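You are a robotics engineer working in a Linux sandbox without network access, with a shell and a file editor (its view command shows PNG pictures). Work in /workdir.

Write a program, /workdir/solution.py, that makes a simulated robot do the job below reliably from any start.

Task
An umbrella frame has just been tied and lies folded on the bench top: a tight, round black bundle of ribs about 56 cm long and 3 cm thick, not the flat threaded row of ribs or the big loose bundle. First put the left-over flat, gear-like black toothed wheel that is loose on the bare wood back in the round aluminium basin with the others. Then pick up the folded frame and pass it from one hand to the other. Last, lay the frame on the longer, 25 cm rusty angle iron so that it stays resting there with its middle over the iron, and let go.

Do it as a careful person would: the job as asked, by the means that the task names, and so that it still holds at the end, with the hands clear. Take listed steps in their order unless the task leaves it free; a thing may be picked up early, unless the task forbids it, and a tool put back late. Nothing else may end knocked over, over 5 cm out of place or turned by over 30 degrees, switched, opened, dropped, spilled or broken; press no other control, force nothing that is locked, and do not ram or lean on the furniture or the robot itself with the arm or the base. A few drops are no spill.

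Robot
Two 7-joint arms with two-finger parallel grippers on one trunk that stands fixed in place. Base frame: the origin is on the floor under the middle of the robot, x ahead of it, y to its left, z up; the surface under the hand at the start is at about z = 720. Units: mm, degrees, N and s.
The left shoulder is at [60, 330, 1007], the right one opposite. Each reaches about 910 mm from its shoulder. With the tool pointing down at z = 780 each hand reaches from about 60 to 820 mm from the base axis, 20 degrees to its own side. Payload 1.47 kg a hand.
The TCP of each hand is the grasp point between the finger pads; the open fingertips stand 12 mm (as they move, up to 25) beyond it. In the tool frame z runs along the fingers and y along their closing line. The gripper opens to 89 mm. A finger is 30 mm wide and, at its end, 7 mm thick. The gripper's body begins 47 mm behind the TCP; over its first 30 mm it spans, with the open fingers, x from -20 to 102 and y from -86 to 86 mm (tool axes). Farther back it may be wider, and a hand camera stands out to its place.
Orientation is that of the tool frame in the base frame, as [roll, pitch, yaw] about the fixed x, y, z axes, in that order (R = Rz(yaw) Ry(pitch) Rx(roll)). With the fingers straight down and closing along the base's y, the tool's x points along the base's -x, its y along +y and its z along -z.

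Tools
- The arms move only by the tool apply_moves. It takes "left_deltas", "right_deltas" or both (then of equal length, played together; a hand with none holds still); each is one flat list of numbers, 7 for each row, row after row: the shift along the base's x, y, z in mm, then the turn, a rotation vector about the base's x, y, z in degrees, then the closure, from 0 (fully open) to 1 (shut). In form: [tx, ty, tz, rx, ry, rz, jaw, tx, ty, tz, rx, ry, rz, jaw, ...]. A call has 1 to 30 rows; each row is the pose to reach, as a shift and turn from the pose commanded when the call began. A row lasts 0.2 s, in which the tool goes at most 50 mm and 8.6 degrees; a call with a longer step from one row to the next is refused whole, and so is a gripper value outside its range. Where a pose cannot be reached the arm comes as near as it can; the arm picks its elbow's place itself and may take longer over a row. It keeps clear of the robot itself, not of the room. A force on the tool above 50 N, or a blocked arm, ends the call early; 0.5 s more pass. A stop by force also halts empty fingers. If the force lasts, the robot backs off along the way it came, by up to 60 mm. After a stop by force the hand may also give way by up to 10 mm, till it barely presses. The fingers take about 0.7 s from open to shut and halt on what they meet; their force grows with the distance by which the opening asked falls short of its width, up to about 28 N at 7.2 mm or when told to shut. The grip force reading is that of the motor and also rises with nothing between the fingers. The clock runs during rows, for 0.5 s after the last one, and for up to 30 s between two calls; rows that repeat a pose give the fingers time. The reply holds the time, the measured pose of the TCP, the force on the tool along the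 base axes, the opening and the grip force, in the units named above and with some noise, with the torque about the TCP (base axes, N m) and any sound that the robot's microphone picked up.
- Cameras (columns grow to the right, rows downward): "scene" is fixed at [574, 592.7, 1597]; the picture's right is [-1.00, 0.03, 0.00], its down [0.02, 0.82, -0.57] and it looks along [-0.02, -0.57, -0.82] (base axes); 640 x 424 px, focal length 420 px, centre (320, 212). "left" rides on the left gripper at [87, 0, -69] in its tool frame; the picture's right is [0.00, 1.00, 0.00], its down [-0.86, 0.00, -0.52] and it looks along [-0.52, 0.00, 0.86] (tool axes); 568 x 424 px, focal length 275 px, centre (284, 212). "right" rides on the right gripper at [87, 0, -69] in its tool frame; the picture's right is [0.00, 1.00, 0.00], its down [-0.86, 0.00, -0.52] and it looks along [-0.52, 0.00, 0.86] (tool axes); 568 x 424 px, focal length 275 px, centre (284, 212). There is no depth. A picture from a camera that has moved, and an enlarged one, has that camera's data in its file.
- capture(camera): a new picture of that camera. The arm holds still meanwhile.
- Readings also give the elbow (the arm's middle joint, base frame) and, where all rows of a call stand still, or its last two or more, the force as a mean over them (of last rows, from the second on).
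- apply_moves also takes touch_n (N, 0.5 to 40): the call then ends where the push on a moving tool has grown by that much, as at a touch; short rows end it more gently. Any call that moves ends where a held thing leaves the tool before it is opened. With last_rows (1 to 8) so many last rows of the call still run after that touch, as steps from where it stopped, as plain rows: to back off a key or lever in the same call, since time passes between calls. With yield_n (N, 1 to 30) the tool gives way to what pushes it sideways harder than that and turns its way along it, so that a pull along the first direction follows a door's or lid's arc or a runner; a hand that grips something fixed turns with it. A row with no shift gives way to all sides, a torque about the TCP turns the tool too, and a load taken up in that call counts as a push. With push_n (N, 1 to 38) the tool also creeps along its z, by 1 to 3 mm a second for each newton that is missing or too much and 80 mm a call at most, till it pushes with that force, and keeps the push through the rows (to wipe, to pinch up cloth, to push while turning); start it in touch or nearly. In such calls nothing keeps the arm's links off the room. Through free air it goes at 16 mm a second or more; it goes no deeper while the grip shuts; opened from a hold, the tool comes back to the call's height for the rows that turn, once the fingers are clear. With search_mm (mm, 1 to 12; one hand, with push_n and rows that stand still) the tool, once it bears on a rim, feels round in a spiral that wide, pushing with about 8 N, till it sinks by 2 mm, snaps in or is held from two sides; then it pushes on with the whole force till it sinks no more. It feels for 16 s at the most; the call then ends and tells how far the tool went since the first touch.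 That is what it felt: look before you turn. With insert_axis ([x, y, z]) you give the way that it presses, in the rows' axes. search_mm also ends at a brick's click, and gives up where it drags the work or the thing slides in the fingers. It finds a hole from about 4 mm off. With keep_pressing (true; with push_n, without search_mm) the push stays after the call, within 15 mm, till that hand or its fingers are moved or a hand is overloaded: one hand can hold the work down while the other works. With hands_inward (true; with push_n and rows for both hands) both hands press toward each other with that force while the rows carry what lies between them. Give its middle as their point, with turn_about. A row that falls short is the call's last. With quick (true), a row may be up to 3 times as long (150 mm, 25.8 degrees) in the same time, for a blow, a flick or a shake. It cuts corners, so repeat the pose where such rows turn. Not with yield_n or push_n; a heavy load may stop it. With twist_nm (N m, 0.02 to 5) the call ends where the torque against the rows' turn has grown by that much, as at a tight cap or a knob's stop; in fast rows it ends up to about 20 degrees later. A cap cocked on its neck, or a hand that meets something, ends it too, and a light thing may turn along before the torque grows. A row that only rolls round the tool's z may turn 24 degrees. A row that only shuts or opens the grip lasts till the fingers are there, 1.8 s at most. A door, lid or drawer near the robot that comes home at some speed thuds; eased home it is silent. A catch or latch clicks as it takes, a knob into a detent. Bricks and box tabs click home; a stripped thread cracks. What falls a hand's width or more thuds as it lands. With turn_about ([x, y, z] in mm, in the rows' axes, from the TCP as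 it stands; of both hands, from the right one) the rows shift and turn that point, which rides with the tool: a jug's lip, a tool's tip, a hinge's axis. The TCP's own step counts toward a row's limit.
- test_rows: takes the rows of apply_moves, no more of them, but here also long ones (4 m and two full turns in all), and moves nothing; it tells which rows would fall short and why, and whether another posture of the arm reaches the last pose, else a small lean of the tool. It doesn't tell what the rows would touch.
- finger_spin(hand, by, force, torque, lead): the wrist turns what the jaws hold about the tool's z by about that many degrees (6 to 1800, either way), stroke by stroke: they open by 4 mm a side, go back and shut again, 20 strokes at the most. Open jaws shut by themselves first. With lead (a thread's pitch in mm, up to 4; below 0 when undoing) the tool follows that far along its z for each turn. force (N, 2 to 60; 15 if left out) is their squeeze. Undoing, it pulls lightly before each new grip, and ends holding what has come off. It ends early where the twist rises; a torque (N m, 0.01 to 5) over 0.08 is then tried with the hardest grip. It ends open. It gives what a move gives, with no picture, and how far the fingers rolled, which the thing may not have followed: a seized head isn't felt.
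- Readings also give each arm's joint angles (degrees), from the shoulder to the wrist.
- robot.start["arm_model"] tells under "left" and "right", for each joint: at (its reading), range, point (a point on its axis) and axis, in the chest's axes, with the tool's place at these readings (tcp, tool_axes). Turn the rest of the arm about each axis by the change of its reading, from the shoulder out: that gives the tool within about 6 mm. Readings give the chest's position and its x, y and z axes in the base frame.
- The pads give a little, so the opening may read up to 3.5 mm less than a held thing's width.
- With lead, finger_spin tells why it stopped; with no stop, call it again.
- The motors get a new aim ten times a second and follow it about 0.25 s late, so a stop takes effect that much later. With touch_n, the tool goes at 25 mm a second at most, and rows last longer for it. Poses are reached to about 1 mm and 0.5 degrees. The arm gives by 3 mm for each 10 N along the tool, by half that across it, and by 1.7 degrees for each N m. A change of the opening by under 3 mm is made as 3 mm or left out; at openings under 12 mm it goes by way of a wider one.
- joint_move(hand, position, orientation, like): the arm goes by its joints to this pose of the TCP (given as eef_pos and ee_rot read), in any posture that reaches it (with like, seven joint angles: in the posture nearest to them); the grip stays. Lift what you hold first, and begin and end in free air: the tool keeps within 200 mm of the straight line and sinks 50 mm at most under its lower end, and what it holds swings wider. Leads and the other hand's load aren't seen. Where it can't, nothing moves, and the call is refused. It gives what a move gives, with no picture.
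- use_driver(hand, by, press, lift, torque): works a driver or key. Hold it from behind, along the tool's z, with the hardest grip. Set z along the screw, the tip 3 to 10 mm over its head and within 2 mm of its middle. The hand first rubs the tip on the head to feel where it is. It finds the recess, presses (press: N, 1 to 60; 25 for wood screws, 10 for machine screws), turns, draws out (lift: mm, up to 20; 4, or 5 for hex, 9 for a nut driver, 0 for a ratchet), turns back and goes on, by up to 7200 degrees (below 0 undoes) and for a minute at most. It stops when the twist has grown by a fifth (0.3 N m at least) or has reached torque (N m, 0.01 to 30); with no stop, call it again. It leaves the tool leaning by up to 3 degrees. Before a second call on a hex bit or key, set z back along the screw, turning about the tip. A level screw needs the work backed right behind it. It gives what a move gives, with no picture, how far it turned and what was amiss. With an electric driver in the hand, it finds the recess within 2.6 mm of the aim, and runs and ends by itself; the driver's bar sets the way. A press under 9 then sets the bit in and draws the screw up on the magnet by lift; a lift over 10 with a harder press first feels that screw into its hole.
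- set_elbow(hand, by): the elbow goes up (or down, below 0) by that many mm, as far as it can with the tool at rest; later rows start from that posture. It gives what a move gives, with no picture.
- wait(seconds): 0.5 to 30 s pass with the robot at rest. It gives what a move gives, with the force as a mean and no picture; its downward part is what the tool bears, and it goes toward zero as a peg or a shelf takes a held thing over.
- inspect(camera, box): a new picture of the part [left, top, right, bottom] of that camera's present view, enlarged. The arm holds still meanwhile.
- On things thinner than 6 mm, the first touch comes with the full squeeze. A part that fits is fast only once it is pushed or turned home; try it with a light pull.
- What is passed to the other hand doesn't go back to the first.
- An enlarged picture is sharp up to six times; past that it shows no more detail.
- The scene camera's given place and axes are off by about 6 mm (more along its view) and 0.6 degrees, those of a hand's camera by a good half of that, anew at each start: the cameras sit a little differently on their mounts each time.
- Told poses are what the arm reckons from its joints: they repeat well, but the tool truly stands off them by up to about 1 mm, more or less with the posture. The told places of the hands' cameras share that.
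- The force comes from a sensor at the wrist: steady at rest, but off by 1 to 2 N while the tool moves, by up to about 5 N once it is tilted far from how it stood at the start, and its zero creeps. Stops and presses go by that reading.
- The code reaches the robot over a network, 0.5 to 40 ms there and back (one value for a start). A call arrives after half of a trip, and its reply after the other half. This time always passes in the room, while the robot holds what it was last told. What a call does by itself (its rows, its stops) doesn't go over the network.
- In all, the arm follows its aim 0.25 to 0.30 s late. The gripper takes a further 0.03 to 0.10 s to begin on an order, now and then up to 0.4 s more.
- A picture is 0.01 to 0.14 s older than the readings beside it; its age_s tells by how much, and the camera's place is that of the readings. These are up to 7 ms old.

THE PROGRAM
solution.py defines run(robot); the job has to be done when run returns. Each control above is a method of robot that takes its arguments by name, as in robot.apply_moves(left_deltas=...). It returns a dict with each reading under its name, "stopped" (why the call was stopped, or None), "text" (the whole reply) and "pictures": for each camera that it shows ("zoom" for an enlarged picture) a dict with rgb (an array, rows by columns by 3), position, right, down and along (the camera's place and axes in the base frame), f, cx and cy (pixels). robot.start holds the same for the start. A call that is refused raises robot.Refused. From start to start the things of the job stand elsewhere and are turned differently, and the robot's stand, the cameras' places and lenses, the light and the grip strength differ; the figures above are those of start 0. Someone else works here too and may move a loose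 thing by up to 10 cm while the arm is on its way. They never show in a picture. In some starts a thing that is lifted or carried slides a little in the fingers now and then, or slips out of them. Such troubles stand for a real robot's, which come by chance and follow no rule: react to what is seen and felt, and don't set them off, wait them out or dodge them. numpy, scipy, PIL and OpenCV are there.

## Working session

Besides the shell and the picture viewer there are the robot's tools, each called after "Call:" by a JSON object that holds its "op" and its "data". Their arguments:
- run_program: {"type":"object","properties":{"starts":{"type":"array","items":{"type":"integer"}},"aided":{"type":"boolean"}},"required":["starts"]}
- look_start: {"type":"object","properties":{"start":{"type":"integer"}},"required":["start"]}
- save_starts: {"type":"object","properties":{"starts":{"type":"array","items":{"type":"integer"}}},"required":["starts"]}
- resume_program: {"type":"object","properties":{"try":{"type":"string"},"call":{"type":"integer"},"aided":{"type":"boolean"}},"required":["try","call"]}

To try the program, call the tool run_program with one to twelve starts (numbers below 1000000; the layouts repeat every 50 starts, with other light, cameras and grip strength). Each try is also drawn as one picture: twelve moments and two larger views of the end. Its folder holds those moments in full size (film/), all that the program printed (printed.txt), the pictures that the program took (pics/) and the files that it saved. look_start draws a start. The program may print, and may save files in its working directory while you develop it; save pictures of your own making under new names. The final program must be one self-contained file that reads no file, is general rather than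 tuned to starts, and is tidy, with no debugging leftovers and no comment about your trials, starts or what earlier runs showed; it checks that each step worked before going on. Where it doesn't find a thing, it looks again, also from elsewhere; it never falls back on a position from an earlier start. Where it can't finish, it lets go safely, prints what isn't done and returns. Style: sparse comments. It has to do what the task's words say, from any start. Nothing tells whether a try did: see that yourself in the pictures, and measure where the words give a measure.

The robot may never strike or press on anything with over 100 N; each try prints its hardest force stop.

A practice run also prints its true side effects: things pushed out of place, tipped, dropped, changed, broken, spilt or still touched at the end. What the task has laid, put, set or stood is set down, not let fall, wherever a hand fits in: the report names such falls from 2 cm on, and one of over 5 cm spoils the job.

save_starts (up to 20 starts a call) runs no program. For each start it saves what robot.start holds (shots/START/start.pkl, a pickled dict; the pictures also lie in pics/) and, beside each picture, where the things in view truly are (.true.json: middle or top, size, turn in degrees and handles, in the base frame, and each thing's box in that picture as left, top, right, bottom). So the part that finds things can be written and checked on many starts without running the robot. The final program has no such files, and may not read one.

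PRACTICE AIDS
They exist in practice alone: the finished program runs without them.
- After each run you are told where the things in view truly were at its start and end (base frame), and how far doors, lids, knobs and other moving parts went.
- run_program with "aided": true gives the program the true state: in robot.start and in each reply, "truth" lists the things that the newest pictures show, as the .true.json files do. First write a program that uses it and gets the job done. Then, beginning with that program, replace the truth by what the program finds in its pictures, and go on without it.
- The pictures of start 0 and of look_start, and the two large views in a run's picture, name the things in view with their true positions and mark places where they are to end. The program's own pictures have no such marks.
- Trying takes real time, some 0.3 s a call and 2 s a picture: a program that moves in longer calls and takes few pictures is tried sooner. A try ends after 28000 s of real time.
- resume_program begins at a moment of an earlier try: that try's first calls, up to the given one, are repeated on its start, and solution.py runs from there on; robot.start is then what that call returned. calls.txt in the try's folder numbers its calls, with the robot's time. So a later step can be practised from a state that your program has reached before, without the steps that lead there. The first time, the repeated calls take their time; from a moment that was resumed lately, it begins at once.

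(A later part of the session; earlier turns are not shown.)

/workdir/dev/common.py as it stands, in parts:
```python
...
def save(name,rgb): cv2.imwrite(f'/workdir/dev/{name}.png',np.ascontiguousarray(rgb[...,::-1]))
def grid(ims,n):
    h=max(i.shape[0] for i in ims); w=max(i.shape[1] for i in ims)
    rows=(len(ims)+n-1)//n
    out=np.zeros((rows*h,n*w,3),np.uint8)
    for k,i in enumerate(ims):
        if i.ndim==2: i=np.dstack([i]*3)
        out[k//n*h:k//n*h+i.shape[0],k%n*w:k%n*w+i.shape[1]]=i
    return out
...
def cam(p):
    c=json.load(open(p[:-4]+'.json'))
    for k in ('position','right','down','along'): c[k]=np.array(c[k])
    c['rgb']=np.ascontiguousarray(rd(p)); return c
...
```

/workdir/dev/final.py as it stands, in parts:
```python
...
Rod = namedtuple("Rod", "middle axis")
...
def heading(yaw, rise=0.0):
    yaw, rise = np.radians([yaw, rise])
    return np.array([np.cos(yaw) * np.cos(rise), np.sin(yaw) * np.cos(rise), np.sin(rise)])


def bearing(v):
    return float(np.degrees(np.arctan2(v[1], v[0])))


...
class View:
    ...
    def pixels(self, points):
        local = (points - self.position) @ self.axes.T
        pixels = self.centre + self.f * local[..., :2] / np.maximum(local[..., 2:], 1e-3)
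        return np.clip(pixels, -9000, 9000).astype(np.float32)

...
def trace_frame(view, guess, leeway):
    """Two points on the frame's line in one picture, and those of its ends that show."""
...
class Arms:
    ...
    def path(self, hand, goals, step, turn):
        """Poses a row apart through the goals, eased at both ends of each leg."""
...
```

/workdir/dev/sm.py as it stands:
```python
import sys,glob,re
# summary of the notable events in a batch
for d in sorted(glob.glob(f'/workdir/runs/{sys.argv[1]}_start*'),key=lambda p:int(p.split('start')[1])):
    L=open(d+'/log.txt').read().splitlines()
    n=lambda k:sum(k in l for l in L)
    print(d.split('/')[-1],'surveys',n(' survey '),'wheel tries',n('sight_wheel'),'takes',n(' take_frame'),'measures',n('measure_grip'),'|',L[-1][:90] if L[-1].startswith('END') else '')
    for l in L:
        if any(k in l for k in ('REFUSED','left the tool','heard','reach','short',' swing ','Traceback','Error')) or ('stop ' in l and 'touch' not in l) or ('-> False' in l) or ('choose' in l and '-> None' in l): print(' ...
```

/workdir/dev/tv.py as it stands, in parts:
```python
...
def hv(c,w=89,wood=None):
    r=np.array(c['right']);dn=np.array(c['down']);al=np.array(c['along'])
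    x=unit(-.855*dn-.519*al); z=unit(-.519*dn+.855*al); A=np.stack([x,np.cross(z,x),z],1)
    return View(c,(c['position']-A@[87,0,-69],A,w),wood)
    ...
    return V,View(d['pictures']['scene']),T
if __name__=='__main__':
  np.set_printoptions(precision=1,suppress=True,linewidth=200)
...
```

Call:
{"op": "run_program", "data": {"starts": [8,1,3,5,6,7,10,22], "aided": true}}

```text
start 8: the program ran to its end; ended at 129 s after 80 calls; force stops 0; side effects: none; picture: runs/016_start8/film.png
truly, at the start (base frame, mm): fallen notch middle [822.0, 105.0, 726.0], turned -81.0 degrees; aluminium basin middle [650.0, 298.0, 750.0], turned -90.0 degrees; folded umbrella frame middle [490.0, -120.0, 733.0], turned -90.0 degrees; angle iron rest middle [642.0, -208.0, 734.0], turned 36.0 degrees; threaded umbrella rib middle [387.0, 222.0, 722.0], turned 95.0 degrees; threaded umbrella rib middle [382.0, 221.0, 722.0], turned 95.0 degrees; threaded umbrella rib middle [377.0, 221.0, 722.0], turned 95.0 degrees; threaded umbrella rib middle [372.0, 221.0, 722.0], turned 95.0 degrees; threaded umbrella rib middle [368.0, 220.0, 722.0], turned 95.0 degrees; threaded umbrella rib middle [363.0, 220.0, 722.0], turned 95.0 degrees; threaded umbrella rib middle [358.0, 219.0, 722.0], turned 95.0 degrees; threaded umbrella rib middle [353.0, 219.0, 722.0], turned 95.0 degrees; stretcher middle [375.0, 365.0, 724.0], turned to -0.0 degrees (shut 0.0, open 165.0); yellow long-shanked nippers middle [475.0, 376.0, 725.0], turned -107.0 degrees; stretcher middle [370.0, 365.0, 724.0], turned to -0.0 degrees (shut 0.0, open 165.0); stretcher middle [365.0, 365.0, 724.0], turned to -0.0 degrees (shut 0.0, open 165.0)
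truly, at the end (base frame, mm): fallen notch middle [643.0, 287.0, 773.0], turned -74.0 degrees; aluminium basin middle [650.0, 298.0, 750.0], turned -90.0 degrees; folded umbrella frame middle [637.0, -209.0, 761.0], turned -53.0 degrees; angle iron rest middle [642.0, -208.0, 734.0], turned 36.0 degrees; threaded umbrella rib middle [387.0, 222.0, 722.0], turned 95.0 degrees; threaded umbrella rib middle [382.0, 221.0, 722.0], turned 95.0 degrees; threaded umbrella rib middle [377.0, 221.0, 722.0], turned 95.0 degrees; threaded umbrella rib middle [372.0, 221.0, 722.0], turned 95.0 degrees; threaded umbrella rib middle [368.0, 220.0, 722.0], turned 95.0 degrees; threaded umbrella rib middle [363.0, 220.0, 722.0], turned 95.0 degrees; yellow long-shanked nippers middle [475.0, 376.0, 725.0], turned -107.0 degrees; threaded umbrella rib middle [358.0, 219.0, 722.0], turned 95.0 degrees; threaded umbrella rib middle [353.0, 219.0, 722.0], turned 95.0 degrees; handle of the yellow long-shanked nippers middle [445.0, 381.0, 725.0], turned to 15.0 degrees (shut 0.0, open 15.0); stretcher middle [375.0, 365.0, 724.0], turned to -0.0 degrees (shut 0.0, open 165.0); stretcher middle [370.0, 365.0, 724.0], turned to -0.0 degrees (shut 0.0, open 165.0)
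truly, parts that move: stretcher turns from 0 (shut) to 165 (open) degrees: -0 at the start, -0 to -0 on the way, -0 at the end; stretcher turns from 0 (shut) to 165 (open) degrees: -0 at the start, -0 to -0 on the way, -0 at the end; stretcher turns from 0 (shut) to 165 (open) degrees: -0 at the start, -0 to -0 on the way, -0 at the end; handle of the yellow long-shanked nippers turns from 0 (shut) to 15 (open) degrees: 15 at the start, 15 to 15 on the way, 15 at the end; spare end of the tie wire of the set turns from -130 (shut) to 130 (open) degrees: 0 at the start, 0 to 0 on the way, -0 at the end; spare end of the tie wire of the set turns from -130 (shut) to 130 (open) degrees: 0 at the start, 0 to 0 on the way, 0 at the end; spare end of the tie wire of the set turns from -130 (shut) to 130 (open) degrees: -0 at the start, -0 to -0 on the way, -0 at the end; spare end of the tie wire of the set turns from -130 (shut) to 130 (open) degrees: 0 at the start, 0 to 0 on the way, 0 at the end
END across 2.1 along -4.6 z 761 skew 1 tilt 6 wheel r 13 z 773

start 1: the program ran to its end; ended at 155 s after 100 calls; force stops 0; side effects: none; picture: runs/016_start1/film.png
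truly, at the start (base frame, mm): fallen notch middle [676.0, -123.0, 726.0], turned -167.0 degrees; aluminium basin middle [550.0, 248.0, 750.0], turned -90.0 degrees; folded umbrella frame middle [390.0, -170.0, 733.0], turned -90.0 degrees; angle iron rest middle [541.0, -462.0, 734.0], turned -159.0 degrees; threaded umbrella rib middle [287.0, 172.0, 722.0], turned 95.0 degrees; threaded umbrella rib middle [282.0, 171.0, 722.0], turned 95.0 degrees; threaded umbrella rib middle [277.0, 171.0, 722.0], turned 95.0 degrees; threaded umbrella rib middle [272.0, 171.0, 722.0], turned 95.0 degrees; threaded umbrella rib middle [268.0, 170.0, 722.0], turned 95.0 degrees; threaded umbrella rib middle [263.0, 170.0, 722.0], turned 95.0 degrees; threaded umbrella rib middle [258.0, 169.0, 722.0], turned 95.0 degrees; threaded umbrella rib middle [253.0, 169.0, 722.0], turned 95.0 degrees; yellow long-shanked nippers middle [375.0, 326.0, 725.0], turned -107.0 degrees
truly, at the end (base frame, mm): fallen notch middle [550.0, 243.0, 779.0], turned -139.0 degrees; aluminium basin middle [550.0, 248.0, 750.0], turned -90.0 degrees; folded umbrella frame middle [530.0, -457.0, 760.0], turned -68.0 degrees; angle iron rest middle [541.0, -462.0, 734.0], turned -159.0 degrees; yellow long-shanked nippers middle [375.0, 326.0, 725.0], turned -107.0 degrees; microfibre cloth middle [882.0, -282.0, 723.0], its own corners [[783.0, -179.0, 725.0], [778.0, -376.0, 723.0], [976.0, -382.0, 723.0], [981.0, -185.0, 724.0]], 100% lying open; handle of the yellow long-shanked nippers middle [345.0, 331.0, 725.0], turned to 15.0 degrees (shut 0.0, open 15.0); threaded umbrella rib middle [287.0, 172.0, 722.0], turned 95.0 degrees
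truly, parts that move: handle of the yellow long-shanked nippers turns from 0 (shut) to 15 (open) degrees: 15 at the start, 15 to 15 on the way, 15 at the end; stretcher turns from 0 (shut) to 165 (open) degrees: -0 at the start, -0 to -0 on the way, -0 at the end; stretcher turns from 0 (shut) to 165 (open) degrees: -0 at the start, -0 to -0 on the way, -0 at the end; stretcher turns from 0 (shut) to 165 (open) degrees: -0 at the start, -0 to -0 on the way, -0 at the end; stretcher turns from 0 (shut) to 165 (open) degrees: -0 at the start, -0 to -0 on the way, -0 at the end; stretcher turns from 0 (shut) to 165 (open) degrees: -0 at the start, -0 to -0 on the way, -0 at the end; stretcher turns from 0 (shut) to 165 (open) degrees: -0 at the start, -0 to -0 on the way, -0 at the end; stretcher turns from 0 (shut) to 165 (open) degrees: -0 at the start, -0 to -0 on the way, -0 at the end
END across -8.6 along 8.5 z 760 skew 1 tilt 6 wheel r 5 z 779

start 3: the program ran to its end; ended at 139 s after 90 calls; force stops 0; side effects: none; picture: runs/016_start3/film.png
truly, at the start (base frame, mm): fallen notch middle [548.0, -81.0, 726.0], turned -109.0 degrees; aluminium basin middle [600.0, 248.0, 750.0], turned -90.0 degrees; folded umbrella frame middle [440.0, -170.0, 733.0], turned -90.0 degrees; angle iron rest middle [544.0, -446.0, 734.0], turned -67.0 degrees; threaded umbrella rib middle [337.0, 172.0, 722.0], turned 95.0 degrees; threaded umbrella rib middle [332.0, 171.0, 722.0], turned 95.0 degrees; threaded umbrella rib middle [327.0, 171.0, 722.0], turned 95.0 degrees; threaded umbrella rib middle [322.0, 171.0, 722.0], turned 95.0 degrees; threaded umbrella rib middle [318.0, 170.0, 722.0], turned 95.0 degrees; threaded umbrella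 rib middle [313.0, 170.0, 722.0], turned 95.0 degrees; threaded umbrella rib middle [308.0, 169.0, 722.0], turned 95.0 degrees; threaded umbrella rib middle [303.0, 169.0, 722.0], turned 95.0 degrees; yellow long-shanked nippers middle [425.0, 326.0, 725.0], turned -107.0 degrees; handle of the yellow long-shanked nippers middle [395.0, 331.0, 725.0], turned to 15.0 degrees (shut 0.0, open 15.0); stretcher middle [325.0, 315.0, 724.0], turned to -0.0 degrees (shut 0.0, open 165.0); stretcher middle [320.0, 315.0, 724.0], turned to -0.0 degrees (shut 0.0, open 165.0)
truly, at the end (base frame, mm): fallen notch middle [600.0, 242.0, 783.0], turned -85.0 degrees; aluminium basin middle [600.0, 248.0, 750.0], turned -90.0 degrees; folded umbrella frame middle [539.0, -445.0, 761.0], turned -157.0 degrees; angle iron rest middle [544.0, -446.0, 734.0], turned -67.0 degrees; threaded umbrella rib middle [337.0, 172.0, 722.0], turned 95.0 degrees; threaded umbrella rib middle [332.0, 171.0, 722.0], turned 95.0 degrees; threaded umbrella rib middle [327.0, 171.0, 722.0], turned 95.0 degrees; threaded umbrella rib middle [322.0, 171.0, 722.0], turned 95.0 degrees; threaded umbrella rib middle [318.0, 170.0, 722.0], turned 95.0 degrees; threaded umbrella rib middle [313.0, 170.0, 722.0], turned 95.0 degrees; threaded umbrella rib middle [308.0, 169.0, 722.0], turned 95.0 degrees; threaded umbrella rib middle [303.0, 169.0, 722.0], turned 95.0 degrees
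truly, parts that move: handle of the yellow long-shanked nippers turns from 0 (shut) to 15 (open) degrees: 15 at the start, 15 to 15 on the way, 15 at the end; stretcher turns from 0 (shut) to 165 (open) degrees: -0 at the start, -0 to -0 on the way, -0 at the end; stretcher turns from 0 (shut) to 165 (open) degrees: -0 at the start, -0 to -0 on the way, -0 at the end; stretcher turns from 0 (shut) to 165 (open) degrees: -0 at the start, -0 to -0 on the way, -0 at the end; stretcher turns from 0 (shut) to 165 (open) degrees: -0 at the start, -0 to -0 on the way, -0 at the end; spare end of the tie wire of the set turns from -130 (shut) to 130 (open) degrees: 0 at the start, 0 to 0 on the way, 0 at the end; spare end of the tie wire of the set turns from -130 (shut) to 130 (open) degrees: 0 at the start, 0 to 0 on the way, 0 at the end; spare end of the tie wire of the set turns from -130 (shut) to 130 (open) degrees: 0 at the start, 0 to 0 on the way, 0 at the end
END across -4.2 along -2.9 z 761 skew 0 tilt 6 wheel r 6 z 783

start 5: the program ran to its end; ended at 118 s after 72 calls; force stops 0; side effects: none; picture: runs/016_start5/film.png
truly, at the start (base frame, mm): fallen notch middle [397.0, 40.0, 726.0], turned -94.0 degrees; aluminium basin middle [600.0, 248.0, 750.0], turned -90.0 degrees; folded umbrella frame middle [440.0, -170.0, 733.0], turned -90.0 degrees; angle iron rest middle [525.0, -173.0, 734.0], turned -86.0 degrees; yellow long-shanked nippers middle [425.0, 326.0, 725.0], turned -107.0 degrees; threaded umbrella rib middle [337.0, 172.0, 722.0], turned 95.0 degrees; threaded umbrella rib middle [332.0, 172.0, 722.0], turned 95.0 degrees; threaded umbrella rib middle [327.0, 171.0, 722.0], turned 95.0 degrees; threaded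 umbrella rib middle [322.0, 171.0, 722.0], turned 95.0 degrees; threaded umbrella rib middle [317.0, 170.0, 722.0], turned 95.0 degrees; handle of the yellow long-shanked nippers middle [394.0, 331.0, 725.0], turned to 15.0 degrees (shut 0.0, open 15.0); threaded umbrella rib middle [313.0, 170.0, 722.0], turned 95.0 degrees; threaded umbrella rib middle [308.0, 169.0, 722.0], turned 95.0 degrees; threaded umbrella rib middle [303.0, 169.0, 722.0], turned 95.0 degrees; stretcher middle [325.0, 316.0, 724.0], turned to -0.0 degrees (shut 0.0, open 165.0); stretcher middle [320.0, 315.0, 724.0], turned to -0.0 degrees (shut 0.0, open 165.0)
truly, at the end (base frame, mm): fallen notch middle [598.0, 251.0, 782.0], turned -71.0 degrees; aluminium basin middle [600.0, 248.0, 750.0], turned -90.0 degrees; folded umbrella frame middle [524.0, -170.0, 761.0], turned 6.0 degrees; angle iron rest middle [525.0, -173.0, 734.0], turned -86.0 degrees; yellow long-shanked nippers middle [425.0, 326.0, 725.0], turned -107.0 degrees; threaded umbrella rib middle [337.0, 172.0, 722.0], turned 95.0 degrees; threaded umbrella rib middle [332.0, 172.0, 722.0], turned 95.0 degrees; threaded umbrella rib middle [327.0, 171.0, 722.0], turned 95.0 degrees; handle of the yellow long-shanked nippers middle [394.0, 331.0, 725.0], turned to 15.0 degrees (shut 0.0, open 15.0); threaded umbrella rib middle [322.0, 171.0, 722.0], turned 95.0 degrees; threaded umbrella rib middle [317.0, 170.0, 722.0], turned 95.0 degrees; threaded umbrella rib middle [313.0, 170.0, 722.0], turned 95.0 degrees; threaded umbrella rib middle [308.0, 169.0, 722.0], turned 95.0 degrees; threaded umbrella rib middle [303.0, 169.0, 722.0], turned 95.0 degrees
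truly, parts that move: handle of the yellow long-shanked nippers turns from 0 (shut) to 15 (open) degrees: 15 at the start, 15 to 15 on the way, 15 at the end; stretcher turns from 0 (shut) to 165 (open) degrees: -0 at the start, -0 to -0 on the way, -0 at the end; stretcher turns from 0 (shut) to 165 (open) degrees: -0 at the start, -0 to -0 on the way, -0 at the end; stretcher turns from 0 (shut) to 165 (open) degrees: -0 at the start, -0 to -0 on the way, -0 at the end; stretcher turns from 0 (shut) to 165 (open) degrees: -0 at the start, -0 to -0 on the way, -0 at the end; spare end of the tie wire of the set turns from -130 (shut) to 130 (open) degrees: 0 at the start, 0 to 0 on the way, 0 at the end; tie wire of the set turns from -130 (shut) to 130 (open) degrees: -0 at the start, -0 to -0 on the way, -0 at the end; tie wire of the set turns from -130 (shut) to 130 (open) degrees: -0 at the start, -0 to -0 on the way, -0 at the end
END across -0.8 along -3.1 z 761 skew 2 tilt 6 wheel r 4 z 782

start 6: the program ran to its end; ended at 125 s after 71 calls; force stops 0; side effects: none; picture: runs/016_start6/film.png
truly, at the start (base frame, mm): fallen notch middle [484.0, -89.0, 726.0], turned -163.0 degrees; aluminium basin middle [600.0, 248.0, 750.0], turned -90.0 degrees; folded umbrella frame middle [440.0, -170.0, 733.0], turned -90.0 degrees; angle iron rest middle [667.0, -436.0, 734.0], turned 23.0 degrees; threaded umbrella rib middle [337.0, 172.0, 722.0], turned 95.0 degrees; threaded umbrella rib middle [332.0, 172.0, 722.0], turned 95.0 degrees; threaded umbrella rib middle [327.0, 171.0, 722.0], turned 95.0 degrees; threaded umbrella rib middle [322.0, 171.0, 722.0], turned 95.0 degrees; threaded umbrella rib middle [317.0, 170.0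, 722.0], turned 95.0 degrees; threaded umbrella rib middle [313.0, 170.0, 722.0], turned 95.0 degrees; threaded umbrella rib middle [308.0, 169.0, 722.0], turned 95.0 degrees; threaded umbrella rib middle [303.0, 169.0, 722.0], turned 95.0 degrees; yellow long-shanked nippers middle [425.0, 326.0, 725.0], turned -107.0 degrees; handle of the yellow long-shanked nippers middle [394.0, 331.0, 725.0], turned to 15.0 degrees (shut 0.0, open 15.0); stretcher middle [325.0, 316.0, 724.0], turned to -0.0 degrees (shut 0.0, open 165.0); stretcher middle [320.0, 315.0, 724.0], turned to -0.0 degrees (shut 0.0, open 165.0)
truly, at the end (base frame, mm): fallen notch middle [602.0, 240.0, 776.0], turned 155.0 degrees; aluminium basin middle [600.0, 248.0, 750.0], turned -90.0 degrees; folded umbrella frame middle [665.0, -429.0, 760.0], turned -67.0 degrees; angle iron rest middle [667.0, -436.0, 734.0], turned 23.0 degrees; yellow long-shanked nippers middle [425.0, 326.0, 725.0], turned -107.0 degrees; threaded umbrella rib middle [337.0, 172.0, 722.0], turned 95.0 degrees; threaded umbrella rib middle [332.0, 172.0, 722.0], turned 95.0 degrees; handle of the yellow long-shanked nippers middle [394.0, 331.0, 725.0], turned to 15.0 degrees (shut 0.0, open 15.0); threaded umbrella rib middle [327.0, 171.0, 722.0], turned 95.0 degrees; threaded umbrella rib middle [322.0, 171.0, 722.0], turned 95.0 degrees; threaded umbrella rib middle [317.0, 170.0, 722.0], turned 95.0 degrees; threaded umbrella rib middle [313.0, 170.0, 722.0], turned 95.0 degrees; threaded umbrella rib middle [308.0, 169.0, 722.0], turned 95.0 degrees; threaded umbrella rib middle [303.0, 169.0, 722.0], turned 95.0 degrees
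truly, parts that move: handle of the yellow long-shanked nippers turns from 0 (shut) to 15 (open) degrees: 15 at the start, 15 to 15 on the way, 15 at the end; stretcher turns from 0 (shut) to 165 (open) degrees: -0 at the start, -0 to -0 on the way, -0 at the end; stretcher turns from 0 (shut) to 165 (open) degrees: -0 at the start, -0 to -0 on the way, -0 at the end; stretcher turns from 0 (shut) to 165 (open) degrees: -0 at the start, -0 to -0 on the way, -0 at the end; stretcher turns from 0 (shut) to 165 (open) degrees: -0 at the start, -0 to -0 on the way, -0 at the end; spare end of the tie wire of the set turns from -130 (shut) to 130 (open) degrees: 0 at the start, 0 to 0 on the way, -0 at the end; tie wire of the set turns from -130 (shut) to 130 (open) degrees: -0 at the start, -0 to -0 on the way, -0 at the end; tie wire of the set turns from -130 (shut) to 130 (open) degrees: 0 at the start, 0 to 0 on the way, 0 at the end
END across 7.2 along 0.9 z 760 skew 0 tilt 6 wheel r 8 z 776

start 7: the program ran to its end; ended at 190 s after 110 calls; force stops 0; side effects: none; picture: runs/016_start7/film.png
truly, at the start (base frame, mm): fallen notch middle [448.0, 5.0, 726.0], turned -110.0 degrees; aluminium basin middle [650.0, 248.0, 750.0], turned -90.0 degrees; folded umbrella frame middle [490.0, -170.0, 733.0], turned -90.0 degrees; angle iron rest middle [702.0, -128.0, 734.0], turned 29.0 degrees; threaded umbrella rib middle [387.0, 172.0, 722.0], turned 95.0 degrees; threaded umbrella rib middle [382.0, 172.0, 722.0], turned 95.0 degrees; threaded umbrella rib middle [377.0, 171.0, 722.0], turned 95.0 degrees; threaded umbrella rib middle [372.0, 171.0, 722.0], turned 95.0 degrees; threaded umbrella rib middle [367.0, 170.0, 722.0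], turned 95.0 degrees; threaded umbrella rib middle [363.0, 170.0, 722.0], turned 95.0 degrees; threaded umbrella rib middle [358.0, 169.0, 722.0], turned 95.0 degrees; threaded umbrella rib middle [353.0, 169.0, 722.0], turned 95.0 degrees; stretcher middle [375.0, 316.0, 724.0], turned to -0.0 degrees (shut 0.0, open 165.0); stretcher middle [370.0, 315.0, 724.0], turned to -0.0 degrees (shut 0.0, open 165.0); stretcher middle [365.0, 315.0, 724.0], turned to -0.0 degrees (shut 0.0, open 165.0); stretcher middle [360.0, 314.0, 724.0], turned to -0.0 degrees (shut 0.0, open 165.0)
truly, at the end (base frame, mm): fallen notch middle [650.0, 237.0, 778.0], turned 171.0 degrees; aluminium basin middle [650.0, 248.0, 750.0], turned -90.0 degrees; folded umbrella frame middle [706.0, -139.0, 760.0], turned 129.0 degrees; angle iron rest middle [702.0, -128.0, 734.0], turned 29.0 degrees; yellow long-shanked nippers middle [475.0, 326.0, 725.0], turned -107.0 degrees; threaded umbrella rib middle [387.0, 172.0, 722.0], turned 95.0 degrees; threaded umbrella rib middle [382.0, 172.0, 722.0], turned 95.0 degrees; threaded umbrella rib middle [377.0, 171.0, 722.0], turned 95.0 degrees; threaded umbrella rib middle [372.0, 171.0, 722.0], turned 95.0 degrees; threaded umbrella rib middle [367.0, 170.0, 722.0], turned 95.0 degrees; threaded umbrella rib middle [363.0, 170.0, 722.0], turned 95.0 degrees; handle of the yellow long-shanked nippers middle [444.0, 331.0, 725.0], turned to 15.0 degrees (shut 0.0, open 15.0); threaded umbrella rib middle [358.0, 169.0, 722.0], turned 95.0 degrees; threaded umbrella rib middle [353.0, 169.0, 722.0], turned 95.0 degrees; stretcher middle [375.0, 316.0, 724.0], turned to -0.0 degrees (shut 0.0, open 165.0); stretcher middle [370.0, 315.0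, 724.0], turned to -0.0 degrees (shut 0.0, open 165.0)
truly, parts that move: stretcher turns from 0 (shut) to 165 (open) degrees: -0 at the start, -0 to -0 on the way, -0 at the end; stretcher turns from 0 (shut) to 165 (open) degrees: -0 at the start, -0 to -0 on the way, -0 at the end; stretcher turns from 0 (shut) to 165 (open) degrees: -0 at the start, -0 to -0 on the way, -0 at the end; stretcher turns from 0 (shut) to 165 (open) degrees: -0 at the start, -0 to -0 on the way, -0 at the end; stretcher turns from 0 (shut) to 165 (open) degrees: -0 at the start, -0 to -0 on the way, -0 at the end; stretcher turns from 0 (shut) to 165 (open) degrees: -0 at the start, -0 to -0 on the way, -0 at the end; stretcher turns from 0 (shut) to 165 (open) degrees: -0 at the start, -0 to -0 on the way, -0 at the end; stretcher turns from 0 (shut) to 165 (open) degrees: -0 at the start, -0 to -0 on the way, -0 at the end
END across -11.6 along -1.8 z 760 skew 10 tilt 6 wheel r 11 z 778

start 10: the program ran to its end; ended at 122 s after 71 calls; force stops 0; side effects: none; picture: runs/016_start10/film.png
truly, at the start (base frame, mm): fallen notch middle [612.0, -165.0, 726.0], turned 137.0 degrees; aluminium basin middle [600.0, 198.0, 750.0], turned -90.0 degrees; folded umbrella frame middle [440.0, -220.0, 733.0], turned -90.0 degrees; angle iron rest middle [744.0, -432.0, 734.0], turned 101.0 degrees; threaded umbrella rib middle [337.0, 122.0, 722.0], turned 95.0 degrees; threaded umbrella rib middle [332.0, 121.0, 722.0], turned 95.0 degrees; threaded umbrella rib middle [327.0, 121.0, 722.0], turned 95.0 degrees; threaded umbrella rib middle [322.0, 121.0, 722.0], turned 95.0 degrees; threaded umbrella rib middle [318.0, 120.0, 722.0], turned 95.0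 degrees; threaded umbrella rib middle [313.0, 120.0, 722.0], turned 95.0 degrees; yellow long-shanked nippers middle [425.0, 276.0, 725.0], turned -107.0 degrees; threaded umbrella rib middle [308.0, 119.0, 722.0], turned 95.0 degrees; threaded umbrella rib middle [303.0, 119.0, 722.0], turned 95.0 degrees; handle of the yellow long-shanked nippers middle [395.0, 281.0, 725.0], turned to 15.0 degrees (shut 0.0, open 15.0); stretcher middle [325.0, 265.0, 724.0], turned to -0.0 degrees (shut 0.0, open 165.0); stretcher middle [320.0, 265.0, 724.0], turned to -0.0 degrees (shut 0.0, open 165.0)
truly, at the end (base frame, mm): fallen notch middle [581.0, 168.0, 784.0], turned -175.0 degrees; aluminium basin middle [600.0, 198.0, 750.0], turned -90.0 degrees; folded umbrella frame middle [735.0, -434.0, 760.0], turned -164.0 degrees; angle iron rest middle [744.0, -432.0, 734.0], turned 101.0 degrees; yellow long-shanked nippers middle [425.0, 276.0, 725.0], turned -107.0 degrees; handle of the yellow long-shanked nippers middle [395.0, 281.0, 725.0], turned to 15.0 degrees (shut 0.0, open 15.0); threaded umbrella rib middle [337.0, 122.0, 722.0], turned 95.0 degrees; threaded umbrella rib middle [332.0, 121.0, 722.0], turned 95.0 degrees; threaded umbrella rib middle [327.0, 121.0, 722.0], turned 95.0 degrees; threaded umbrella rib middle [322.0, 121.0, 722.0], turned 95.0 degrees; threaded umbrella rib middle [318.0, 120.0, 722.0], turned 95.0 degrees; threaded umbrella rib middle [313.0, 120.0, 722.0], turned 95.0 degrees; threaded umbrella rib middle [308.0, 119.0, 722.0], turned 95.0 degrees; stretcher middle [325.0, 265.0, 724.0], turned to -0.0 degrees (shut 0.0, open 165.0); threaded umbrella rib middle [303.0, 119.0, 722.0], turned 95.0 degrees; stretcher middle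 [320.0, 265.0, 724.0], turned to -0.0 degrees (shut 0.0, open 165.0)
truly, parts that move: handle of the yellow long-shanked nippers turns from 0 (shut) to 15 (open) degrees: 15 at the start, 15 to 15 on the way, 15 at the end; stretcher turns from 0 (shut) to 165 (open) degrees: -0 at the start, -0 to -0 on the way, -0 at the end; stretcher turns from 0 (shut) to 165 (open) degrees: -0 at the start, -0 to -0 on the way, -0 at the end; stretcher turns from 0 (shut) to 165 (open) degrees: -0 at the start, -0 to -0 on the way, -0 at the end; stretcher turns from 0 (shut) to 165 (open) degrees: -0 at the start, -0 to -0 on the way, -0 at the end; stretcher turns from 0 (shut) to 165 (open) degrees: -0 at the start, -0 to -0 on the way, -0 at the end; stretcher turns from 0 (shut) to 165 (open) degrees: -0 at the start, -0 to -0 on the way, -0 at the end; stretcher turns from 0 (shut) to 165 (open) degrees: -0 at the start, -0 to -0 on the way, -0 at the end
END across 9.2 along -0.2 z 760 skew 5 tilt 6 wheel r 36 z 784

start 22: the program ran to its end; ended at 127 s after 73 calls; force stops 0; side effects: none; picture: runs/016_start22/film.png
truly, at the start (base frame, mm): fallen notch middle [519.0, -40.0, 726.0], turned 119.0 degrees; aluminium basin middle [550.0, 298.0, 750.0], turned -90.0 degrees; folded umbrella frame middle [390.0, -120.0, 733.0], turned -90.0 degrees; angle iron rest middle [702.0, -68.0, 734.0], turned -72.0 degrees; yellow long-shanked nippers middle [375.0, 376.0, 725.0], turned -107.0 degrees; handle of the yellow long-shanked nippers middle [345.0, 381.0, 725.0], turned to 15.0 degrees (shut 0.0, open 15.0); threaded umbrella rib middle [287.0, 222.0, 722.0], turned 95.0 degrees; threaded umbrella rib middle [282.0, 221.0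, 722.0], turned 95.0 degrees; threaded umbrella rib middle [277.0, 221.0, 722.0], turned 95.0 degrees; stretcher middle [275.0, 365.0, 724.0], turned to -0.0 degrees (shut 0.0, open 165.0); threaded umbrella rib middle [272.0, 221.0, 722.0], turned 95.0 degrees; stretcher middle [270.0, 365.0, 724.0], turned to -0.0 degrees (shut 0.0, open 165.0); threaded umbrella rib middle [268.0, 220.0, 722.0], turned 95.0 degrees; stretcher middle [265.0, 365.0, 724.0], turned to -0.0 degrees (shut 0.0, open 165.0); threaded umbrella rib middle [263.0, 220.0, 722.0], turned 95.0 degrees; stretcher middle [260.0, 364.0, 724.0], turned to -0.0 degrees (shut 0.0, open 165.0)
truly, at the end (base frame, mm): fallen notch middle [547.0, 296.0, 781.0], turned 155.0 degrees; aluminium basin middle [550.0, 298.0, 750.0], turned -90.0 degrees; folded umbrella frame middle [687.0, -64.0, 760.0], turned 177.0 degrees; angle iron rest middle [702.0, -68.0, 734.0], turned -72.0 degrees; microfibre cloth middle [882.0, -232.0, 723.0], its own corners [[783.0, -129.0, 725.0], [778.0, -326.0, 723.0], [976.0, -332.0, 723.0], [981.0, -135.0, 724.0]], 100% lying open
truly, parts that move: handle of the yellow long-shanked nippers turns from 0 (shut) to 15 (open) degrees: 15 at the start, 15 to 15 on the way, 15 at the end; stretcher turns from 0 (shut) to 165 (open) degrees: -0 at the start, -0 to -0 on the way, -0 at the end; stretcher turns from 0 (shut) to 165 (open) degrees: -0 at the start, -0 to -0 on the way, -0 at the end; stretcher turns from 0 (shut) to 165 (open) degrees: -0 at the start, -0 to -0 on the way, -0 at the end; stretcher turns from 0 (shut) to 165 (open) degrees: -0 at the start, -0 to -0 on the way, -0 at the end; spare end of the tie wire of the set turns from -130 (shut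) to 130 (open) degrees: 0 at the start, 0 to 0 on the way, 0 at the end; spare end of the tie wire of the set turns from -130 (shut) to 130 (open) degrees: 0 at the start, 0 to 0 on the way, 0 at the end; spare end of the tie wire of the set turns from -130 (shut) to 130 (open) degrees: -0 at the start, -0 to -0 on the way, -0 at the end
END across -13.0 along -8.4 z 760 skew -21 tilt 6 wheel r 4 z 781
```

```bash
cd /workdir/dev; python3 sm.py 016; grep -h -B2 "set_fingers (.* 36)" ../runs/016*/log.txt | grep -v set_fing | cut -c1-150
```

```text
016_start1 surveys 4 wheel tries 2 takes 1 measures 5 | END across -8.6 along 8.5 z 760 skew 1 tilt 6 wheel r 5 z 779
      #18 stop stopped in row 8 (right hand): the held thing left the tool; the commanded pose is now the measured one [319.9, 520.1, 1050.3] [630.4, -15.6, 773.9] 88.8 0.0
      #18 t26 set_wheel_down (right) -> False
016_start3 surveys 3 wheel tries 1 takes 1 measures 7 | END across -4.2 along -2.9 z 761 skew 0 tilt 6 wheel r 6 z 783
016_start5 surveys 3 wheel tries 1 takes 1 measures 3 | END across -0.8 along -3.1 z 761 skew 2 tilt 6 wheel r 4 z 782
016_start6 surveys 3 wheel tries 1 takes 1 measures 3 | END across 7.2 along 0.9 z 760 skew 0 tilt 6 wheel r 8 z 776
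016_start7 surveys 4 wheel tries 1 takes 2 measures 7 | END across -11.6 along -1.8 z 760 skew 10 tilt 6 wheel r 11 z 778
      #82 t143 frame_rests () -> False (Rod([ 781.  -232.   751.6] y129.5 e3.9) Rod([ 698.6 -126.7  748. ] y28.4 e0.0) ((783.00 -233.00 752.00) 130.00 4 (719.00 784.00)))
016_start8 surveys 3 wheel tries 1 takes 1 measures 5 | END across 2.1 along -4.6 z 761 skew 1 tilt 6 wheel r 13 z 773
016_start10 surveys 3 wheel tries 1 takes 1 measures 3 | END across 9.2 along -0.2 z 760 skew 5 tilt 6 wheel r 36 z 784
016_start22 surveys 3 wheel tries 1 takes 1 measures 3 | END across -13.0 along -8.4 z 760 skew -21 tilt 6 wheel r 4 z 781
#36 t52 take_wheel (left) -> True 
#37 t52 choose (left fn) -> (0.00 Pose([556.  240.  801.4] [ 180.    0. -160.])) 
--
#15 t22 take_wheel (right) -> True 
#16 t22 choose (right fn) -> (1.45 Pose([571.1 175.4 803.3] [-180.    8. -170.])) 
--
#16 t24 take_wheel (left) -> True 
#17 t24 choose (left fn) -> (0.00 Pose([548.  296.  801.4] [ 180.    0. -150.])) 
--
#16 t23 take_wheel (left) -> True 
#17 t23 choose (left fn) -> (0.01 Pose([596.  244.  801.4] [ 180.    0. -160.])) 
--
#16 t21 take_wheel (left) -> True 
#17 t21 choose (left fn) -> (0.02 Pose([600.  252.  801.4] [ 180.    0. -160.])) 
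--
#16 t30 take_wheel (left) -> True 
#17 t30 choose (left fn) -> (0.01 Pose([600.  244.  801.4] [ 180.    0. -160.])) 
--
#16 t24 take_wheel (left) -> True 
#17 t24 choose (left fn) -> (0.02 Pose([648.  244.  801.4] [ 180.    0. -160.])) 
--
#16 t23 take_wheel (left) -> True 
#17 t23 choose (left fn) -> (0.00 Pose([648.  292.  801.4] [ 180.    0. -150.])) 
```

```bash
cd /workdir/dev; for s in 3 7; do echo == $s; sed -n '/take_frame/,$p' ../runs/016_start$s/log.txt | cut -c1-230; done; echo == 1; grep -n "wheel" ../runs/016_start1/log.txt | cut -c1-200
```

```text
== 3
#41 t69 take_frame (left True) -> True (Rod([ 440.7 -169.   732.7] y90.1 e-0.0) Rod([-68.  -0.  15.] y-180.0 e0.1) ((440.00 -170.00 733.00) -90.00 0 (720.00 746.00)))
#42 t71 carry (left Rod([ 442.1 -169.   795. ] y-90.0 e0.0)) -> True (([ 49.,  31.,  -1., 102.,   1.,  48., 138.]), 26.0)
#42 t71 choose (right) -> (1.56 Pose([ 300. -400. 1080.] [ 180.   20. -122.])) 
#44 t72 measure_grip (left view) -> Rod([ 442.1 -173.3  795.4] y-89.9 e2.4) (Rod([-72.6  -0.   14. ] y-180.0 e-2.5) ((442.00 -170.00 795.00) -90.00 0 (781.00 809.00)))
#48 t80 set_fingers (right 0) -> None 25.5
#49 t81 set_fingers (left 60.00) -> None 60.0
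#50 t84 pass_frame (left) -> True 
#51 t84 choose (right fn) -> (0.05 Pose([ 484.7 -467.4  769.3] [-180.   -6. -157.]) (0 0 1) -1 0) 
#51 t84 choose (left) -> (-0.26 Pose([ 500. -100. 1080.] [180.  20.  98.])) 
#53 t87 set_fingers (left 89) -> None 88.8
#55 t95 carry (right Rod([ 548.8 -440.2  795.1] y23.0 e-5.8) 0) -> True (([ -8.,  13.,  -9., 130.,  -2.,  42., 142.]), 25.5)
#57 t95 measure_grip (right view) -> Rod([ 551.7 -438.6  793.4] y22.8 e-4.5) (Rod([-73.9   0.    5.3] y180.0 e-0.6) ((552.00 -439.00 792.00) -157.00 4 (760.00 825.00)))
   #59 stop touch [499.8, -100.3, 1079.6] [487.1, -467.1, 774.1] 88.8 25.5
#60 t99 measure_grip (right view) -> Rod([ 567.4 -432.7  757.3] y23.2 e-5.9) (Rod([-88.7   0.    7.3] y180.0 e-0.3) ((555.00 -439.00 760.00) -157.00 5 (722.00 798.00)))
#62 t100 choose (right fn) -> (0.05 Pose([ 455.9 -480.2  758.9] [-180.    5. -157.]) (0 0 -1) 1 0) 
#62 t100 choose (left) -> (-0.23 Pose([ 500. -100. 1080.] [180.  20.  96.])) 
#64 t103 carry (right Rod([ 537.7 -445.2  795.1] y23.1 e5.8) 0) -> True (([-12.,   6., -10., 142.,   9.,  29., 128.]), 25.5)
#66 t103 measure_grip (right view) -> Rod([ 537.3 -446.   808.1] y22.9 e5.7) (Rod([-88.7   0.    6.7] y-180.0 e-0.4) ((524.00 -453.00 807.00) -157.00 6 (763.00 851.00)))
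   #68 stop touch [499.8, -100.3, 1079.6] [457.3, -480.9, 759.7] 88.8 25.5
#69 t108 measure_grip (right view) -> Rod([ 524.8 -451.8  758.2] y23.3 e5.6) (Rod([-73.   0.   8.] y-180.0 e-0.5) ((526.00 -452.00 759.00) -157.00 6 (719.00 800.00)))
#71 t109 choose (right fn) -> (0.05 Pose([ 470.9 -474.8  761.4] [-180.    5. -157.]) (0 0 -1) 1 0) 
#71 t109 choose (left) -> (-0.22 Pose([ 500. -100. 1080.] [180.  20.  96.])) 
#73 t112 carry (right Rod([ 538.5 -446.2  795.1] y23.0 e5.8) 0) -> True (([-10.,   9.,  -9., 139.,  10.,  28., 128.]), 25.5)
#75 t112 measure_grip (right view) -> Rod([ 539.  -446.1  795.1] y22.8 e5.1) (Rod([-73.   -0.    8.1] y180.0 e0.1) ((540.00 -446.00 796.00) -157.00 6 (755.00 837.00)))
   #77 stop touch [499.8, -100.3, 1079.6] [469.6, -473.7, 760.8] 88.8 25.5
#78 t116 measure_grip (right view) -> Rod([ 537.3 -445.1  759.3] y22.9 e6.0) (Rod([-73.    0.    8.8] y-180.0 e-0.3) ((539.00 -445.00 761.00) -157.00 6 (719.00 802.00)))
#79 t117 set_fingers (right 40) -> None 40.0
#80 t119 lay_frame (right) -> None 
#84 t134 set_fingers (right 89) -> None 88.3
#90 t139 survey (fn) -> True (wheel None basin [596. 244. 780.] frame Rod([ 537.  -444.7  763. ] y22.9 e6.2) iron Rod([ 540.8 -443.6  748. ] y113.2 e0.0) front 252.00)
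#90 t139 frame_rests () -> True (Rod([ 537.  -444.7  763. ] y22.9 e6.2) Rod([ 540.8 -443.6  748. ] y113.2 e0.0) ((539.00 -445.00 761.00) -157.00 6 (719.00 802.00)))
END across -4.2 along -2.9 z 761 skew 0 tilt 6 wheel r 6 z 783
== 7
#41 t72 take_frame (left True) -> True (Rod([ 490.4 -172.9  732.4] y89.9 e0.0) Rod([-71.2  -0.   14.6] y180.0 e0.0) ((490.00 -170.00 733.00) -90.00 0 (720.00 746.00)))
#42 t74 carry (left Rod([ 490.5 -172.9  795. ] y-90.0 e0.0)) -> True (([ 46.,  37.,  -1.,  92.,   0.,  51., 134.]), 26.0)
#42 t74 choose (right) -> (0.72 Pose([ 300. -350. 1080.] [-180.   20. -137.])) 
#44 t75 measure_grip (left view) -> Rod([ 490.  -174.9  797. ] y-90.4 e-0.0) (Rod([-73.1   0.   12.5] y180.0 e-0.1) ((490.00 -170.00 796.00) -90.00 1 (782.00 810.00)))
#48 t83 set_fingers (right 0) -> None 25.6
#49 t84 set_fingers (left 60.00) -> None 60.1
#50 t87 pass_frame (left) -> True 
#51 t87 choose (right fn) -> (0.68 Pose([ 739.7 -170.1  769. ] [180.  -6. -47.]) (0 15 -1) -1 0) 
#51 t87 choose (left) -> (1.89 Pose([ 650.  250. 1080.] [180.  20.  97.])) 
#53 t91 set_fingers (left 89) -> None 88.8
#54 t97 carry (right Rod([ 692.4 -120.   795.1] y133.4 e-5.8) 0) -> True (([ 10.,  54.,   7.,  61., -12.,  63.,  67.]), 25.6)
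#56 t97 measure_grip (right view) -> Rod([ 689.2 -117.2  811.9] y133.5 e-5.4) (Rod([-73.5   0.    2.9] y180.0 e-0.2) ((688.00 -116.00 812.00) -47.00 5 (772.00 851.00)))
   #58 stop touch [650.0, 249.9, 1079.7] [750.6, -168.1, 770.7] 88.8 25.6
#59 t102 measure_grip (right view) -> Rod([ 692.5 -106.9  757.8] y133.5 e-6.2) (Rod([-85.3  -0.    4.3] y-180.0 e0.4) ((700.00 -114.00 760.00) -47.00 6 (720.00 800.00)))
#61 t103 choose (right fn) -> (0.21 Pose([659.3 -62.4 772.3] [180.  -5. 129.]) (0 10 1) -1 0) 
#61 t103 choose (left) -> (2.39 Pose([ 650.  250. 1080.] [180.  20.  99.])) 
#65 t120 carry (right Rod([ 712.1 -128.5  795.1] y-51.4 e-5.8) 0) -> True (([  3.,  50.,  31.,  71., -20.,  66., -96.]), 25.6)
#67 t120 measure_grip (right view) -> Rod([627.8 -23.3 833.1] y-51.3 e-5.3) (Rod([50.5  0.   3.7] y180.0 e0.0) ((705.00 -121.00 822.00) 129.00 5 (783.00 860.00)))
   #69 stop touch [650.1, 249.9, 1080.4] [736.0, -176.9, 760.6] 88.8 25.6
#70 t125 measure_grip (right view) -> Rod([ 703.4 -138.1  760.3] y-49.9 e-4.4) (Rod([50.4  0.   5. ] y-180.0 e-0.9) ((783.00 -233.00 752.00) 130.00 4 (719.00 784.00)))
#71 t126 set_fingers (right 40) -> None 40.0
#72 t128 lay_frame (right) -> None 
#75 t135 set_fingers (right 89) -> None 88.8
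#82 t143 survey (fn) -> True (wheel None basin [648. 244. 780.] frame Rod([ 781.  -232.   751.6] y129.5 e3.9) iron Rod([ 698.6 -126.7  748. ] y28.4 e0.0) front 300.00)
#82 t143 frame_rests () -> False (Rod([ 781.  -232.   751.6] y129.5 e3.9) Rod([ 698.6 -126.7  748. ] y28.4 e0.0) ((783.00 -233.00 752.00) 130.00 4 (719.00 784.00)))
#82 t143 choose (right) -> (1.00 Pose([ 736.5 -178.4  758.3] [172.  -4. 129.])) 
#82 t143 choose (left) -> (3.14 Pose([ 650.  150. 1080.] [180.  20. 109.])) 
#85 t157 hover (right Pose([ 736.5 -178.4  803.3] [172.  -4. 129.]) 48.00) -> True [  10.   51.    1.   70.    8.   54. -122.]
#90 t162 set_fingers (right 0) -> None 26.7
#90 t162 take_frame (right False) -> True (Rod([ 782.1 -233.3  751.2] y130.0 e4.0) Rod([-71.2   0.    2.3] y-180.0 e0.2) ((783.00 -233.00 752.00) 130.00 4 (719.00 784.00)))
#91 t162 choose (right fn) -> (0.21 Pose([660.3 -78.3 769.3] [-180.   -6.  128.]) (0 10 1) -1 0) 
#91 t162 choose (left) -> (2.39 Pose([ 650.  250. 1080.] [180.  20.  98.])) 
#93 t167 carry (right Rod([ 704.2 -133.7  795.1] y-51.6 e-5.8) 0) -> True (([  19.,   47.,    2.,   75.,    4.,   60., -109.]), 26.5)
#95 t167 measure_grip (right view) -> Rod([ 703.8 -133.8  793.8] y-51.7 e-6.4) (Rod([-71.7  -0.    3.4] y-180.0 e0.7) ((704.00 -135.00 796.00) 128.00 9 (752.00 839.00)))
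   #97 stop touch [650.3, 249.8, 1080.0] [661.1, -82.2, 768.7] 88.8 26.5
#98 t171 measure_grip (right view) -> Rod([ 706.4 -135.7  758.7] y-49.8 e-5.9) (Rod([-70.7  -0.    3.6] y-180.0 e0.7) ((707.00 -137.00 761.00) 130.00 8 (721.00 801.00)))
#99 t172 set_fingers (right 40) -> None 39.6
#100 t175 lay_frame (right) -> None 
#103 t180 set_fingers (right 89) -> None 88.3
#110 t190 survey (fn) -> True (wheel None basin [652. 244. 780.] frame Rod([ 705.8 -138.3  759.4] y129.0 e5.9) iron Rod([ 698.8 -126.6  748. ] y28.4 e0.0) front 300.00)
#110 t190 frame_rests () -> True (Rod([ 705.8 -138.3  759.4] y129.0 e5.9) Rod([ 698.8 -126.6  748. ] y28.4 e0.0) ((706.00 -139.00 760.00) 129.00 6 (719.00 801.00)))
END across -11.6 along -1.8 z 760 skew 10 tilt 6 wheel r 11 z 778
== 1
1:#8 t8 survey (fn) -> True (wheel [ 676.3 -118.   726.5] basin [556. 240. 780.] frame Rod([ 395.9 -173.1  732.9] y89.7 e0.0) iron Rod([ 541.6 -462.6  748. ] y20.6 e0.0) front 204.00)
4:#12 t17 sight_wheel (right) -> True (([ 675.8, -121. ,  726.5]), [676.0, -123.0, 726.0])
6:#16 t24 take_wheel (right) -> True 
9:#18 t26 set_wheel_down (right) -> False 
11:#28 t38 survey (fn) -> True (wheel [658.3 -59.7 726.5] basin [556. 240. 780.] frame Rod([ 396.  -173.5  732.8] y89.8 e0.0) iron Rod([ 542.5 -462.5  748. ] y20.7 e0.0) front 204.00)
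14:#32 t46 sight_wheel (left) -> True (([662.8, -69.5, 726.5]), [658.0, -66.0, 726.0])
16:#36 t52 take_wheel (left) -> True 
20:#44 t65 set_wheel_down (left) -> True 
21:#53 t73 survey (fn) -> True (wheel None basin [556. 240. 780.] frame Rod([ 396.1 -172.6  732.8] y89.8 e0.0) iron Rod([ 541.5 -462.3  748. ] y20.6 e0.0) front 204.00)
49:#100 t155 survey (fn) -> True (wheel None basin [556. 240. 780.] frame Rod([ 533.8 -455.2  761.3] y111.2 e-5.8) iron Rod([ 542.  -462.3  748. ] y20.5 e0.0) front 204.00)
51:END across -8.6 along 8.5 z 760 skew 1 tilt 6 wheel r 5 z 779
```

```bash
cd /workdir/dev; cat > t9.py <<'E'
# show the frame traces of measure_grip pictures: t9.py run [call numbers]
from tv import *
import re
np.set_printoptions(precision=1,suppress=True,linewidth=200)
def measures(d):
    L=open(f'../runs/{d}/log.txt').read().splitlines()
    calls=[l.split() for l in open(f'../runs/{d}/calls.txt')]
    caps=[int(c[0]) for c in calls if c[3]=='capture']
    ps=[p for p in sorted(glob.glob(f'../runs/{d}/pics/*.png')) if not os.path.basename(p).startswith('000')]
    pic=dict(zip(caps,ps))
    for l in L:
        if 'measure_grip' not in l: continue
        n=int(l.split()[0][1:]); hand=re.search(r'\((left|right) view',l).group(1)
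        t=[float(x) for x in re.findall(r'-?\d+\.?\d*',l[l.rfind('(('):])]
        p=next(pic[k] for k in (n,n-1) if k in pic and hand not in os.path.basename(pic[k]))
        m=[float(x) for x in re.findall(r'-?\d+\.?\d*',l[l.find('-> Rod'):])][:5]
        ax=heading(t[3]); ax=ax*np.sign(ax@heading(m[3]))
        rise=np.degrees(np.arcsin(max(t[6]-t[5]-27,0)/560))*np.sign(m[4])
        yield n,p,Rod(np.array(t[:3]),heading(bearing(ax),rise)),Rod(np.array(m[:3]),heading(m[3],m[4]))
if __name__=='__main__':
    ims=[]
    for a in sys.argv[1:]:
        d,ns=a.split(':'); ns=[int(x) for x in ns.split(',')]
        for n,p,true,got in measures(d):
            if n not in ns: continue
            c=cam(p); v=hv(c); im=c['rgb'].copy()
            tr=trace_frame(v,true,40)
            for e in (-280,280): cv2.circle(im,tuple(v.pixels(true.middle+e*true.axis).astype(int).tolist()),7,(0,255,0),1)
            if tr:
                for s,e in tr[1].items():
                    cv2.circle(im,tuple(v.pixels(e).astype(int).tolist()),3,(255,0,255),1); print(d,n,s,'%.0f'%((e-true.middle)@true.axis))
            ims.append(im)
    save('g0',grid(ims,2))
E
python3 t9.py 016_start3:60,66 016_start7:59,67
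```

```text
016_start3 60 1 295
016_start7 59 -1 -273
016_start7 67 -1 -407
```

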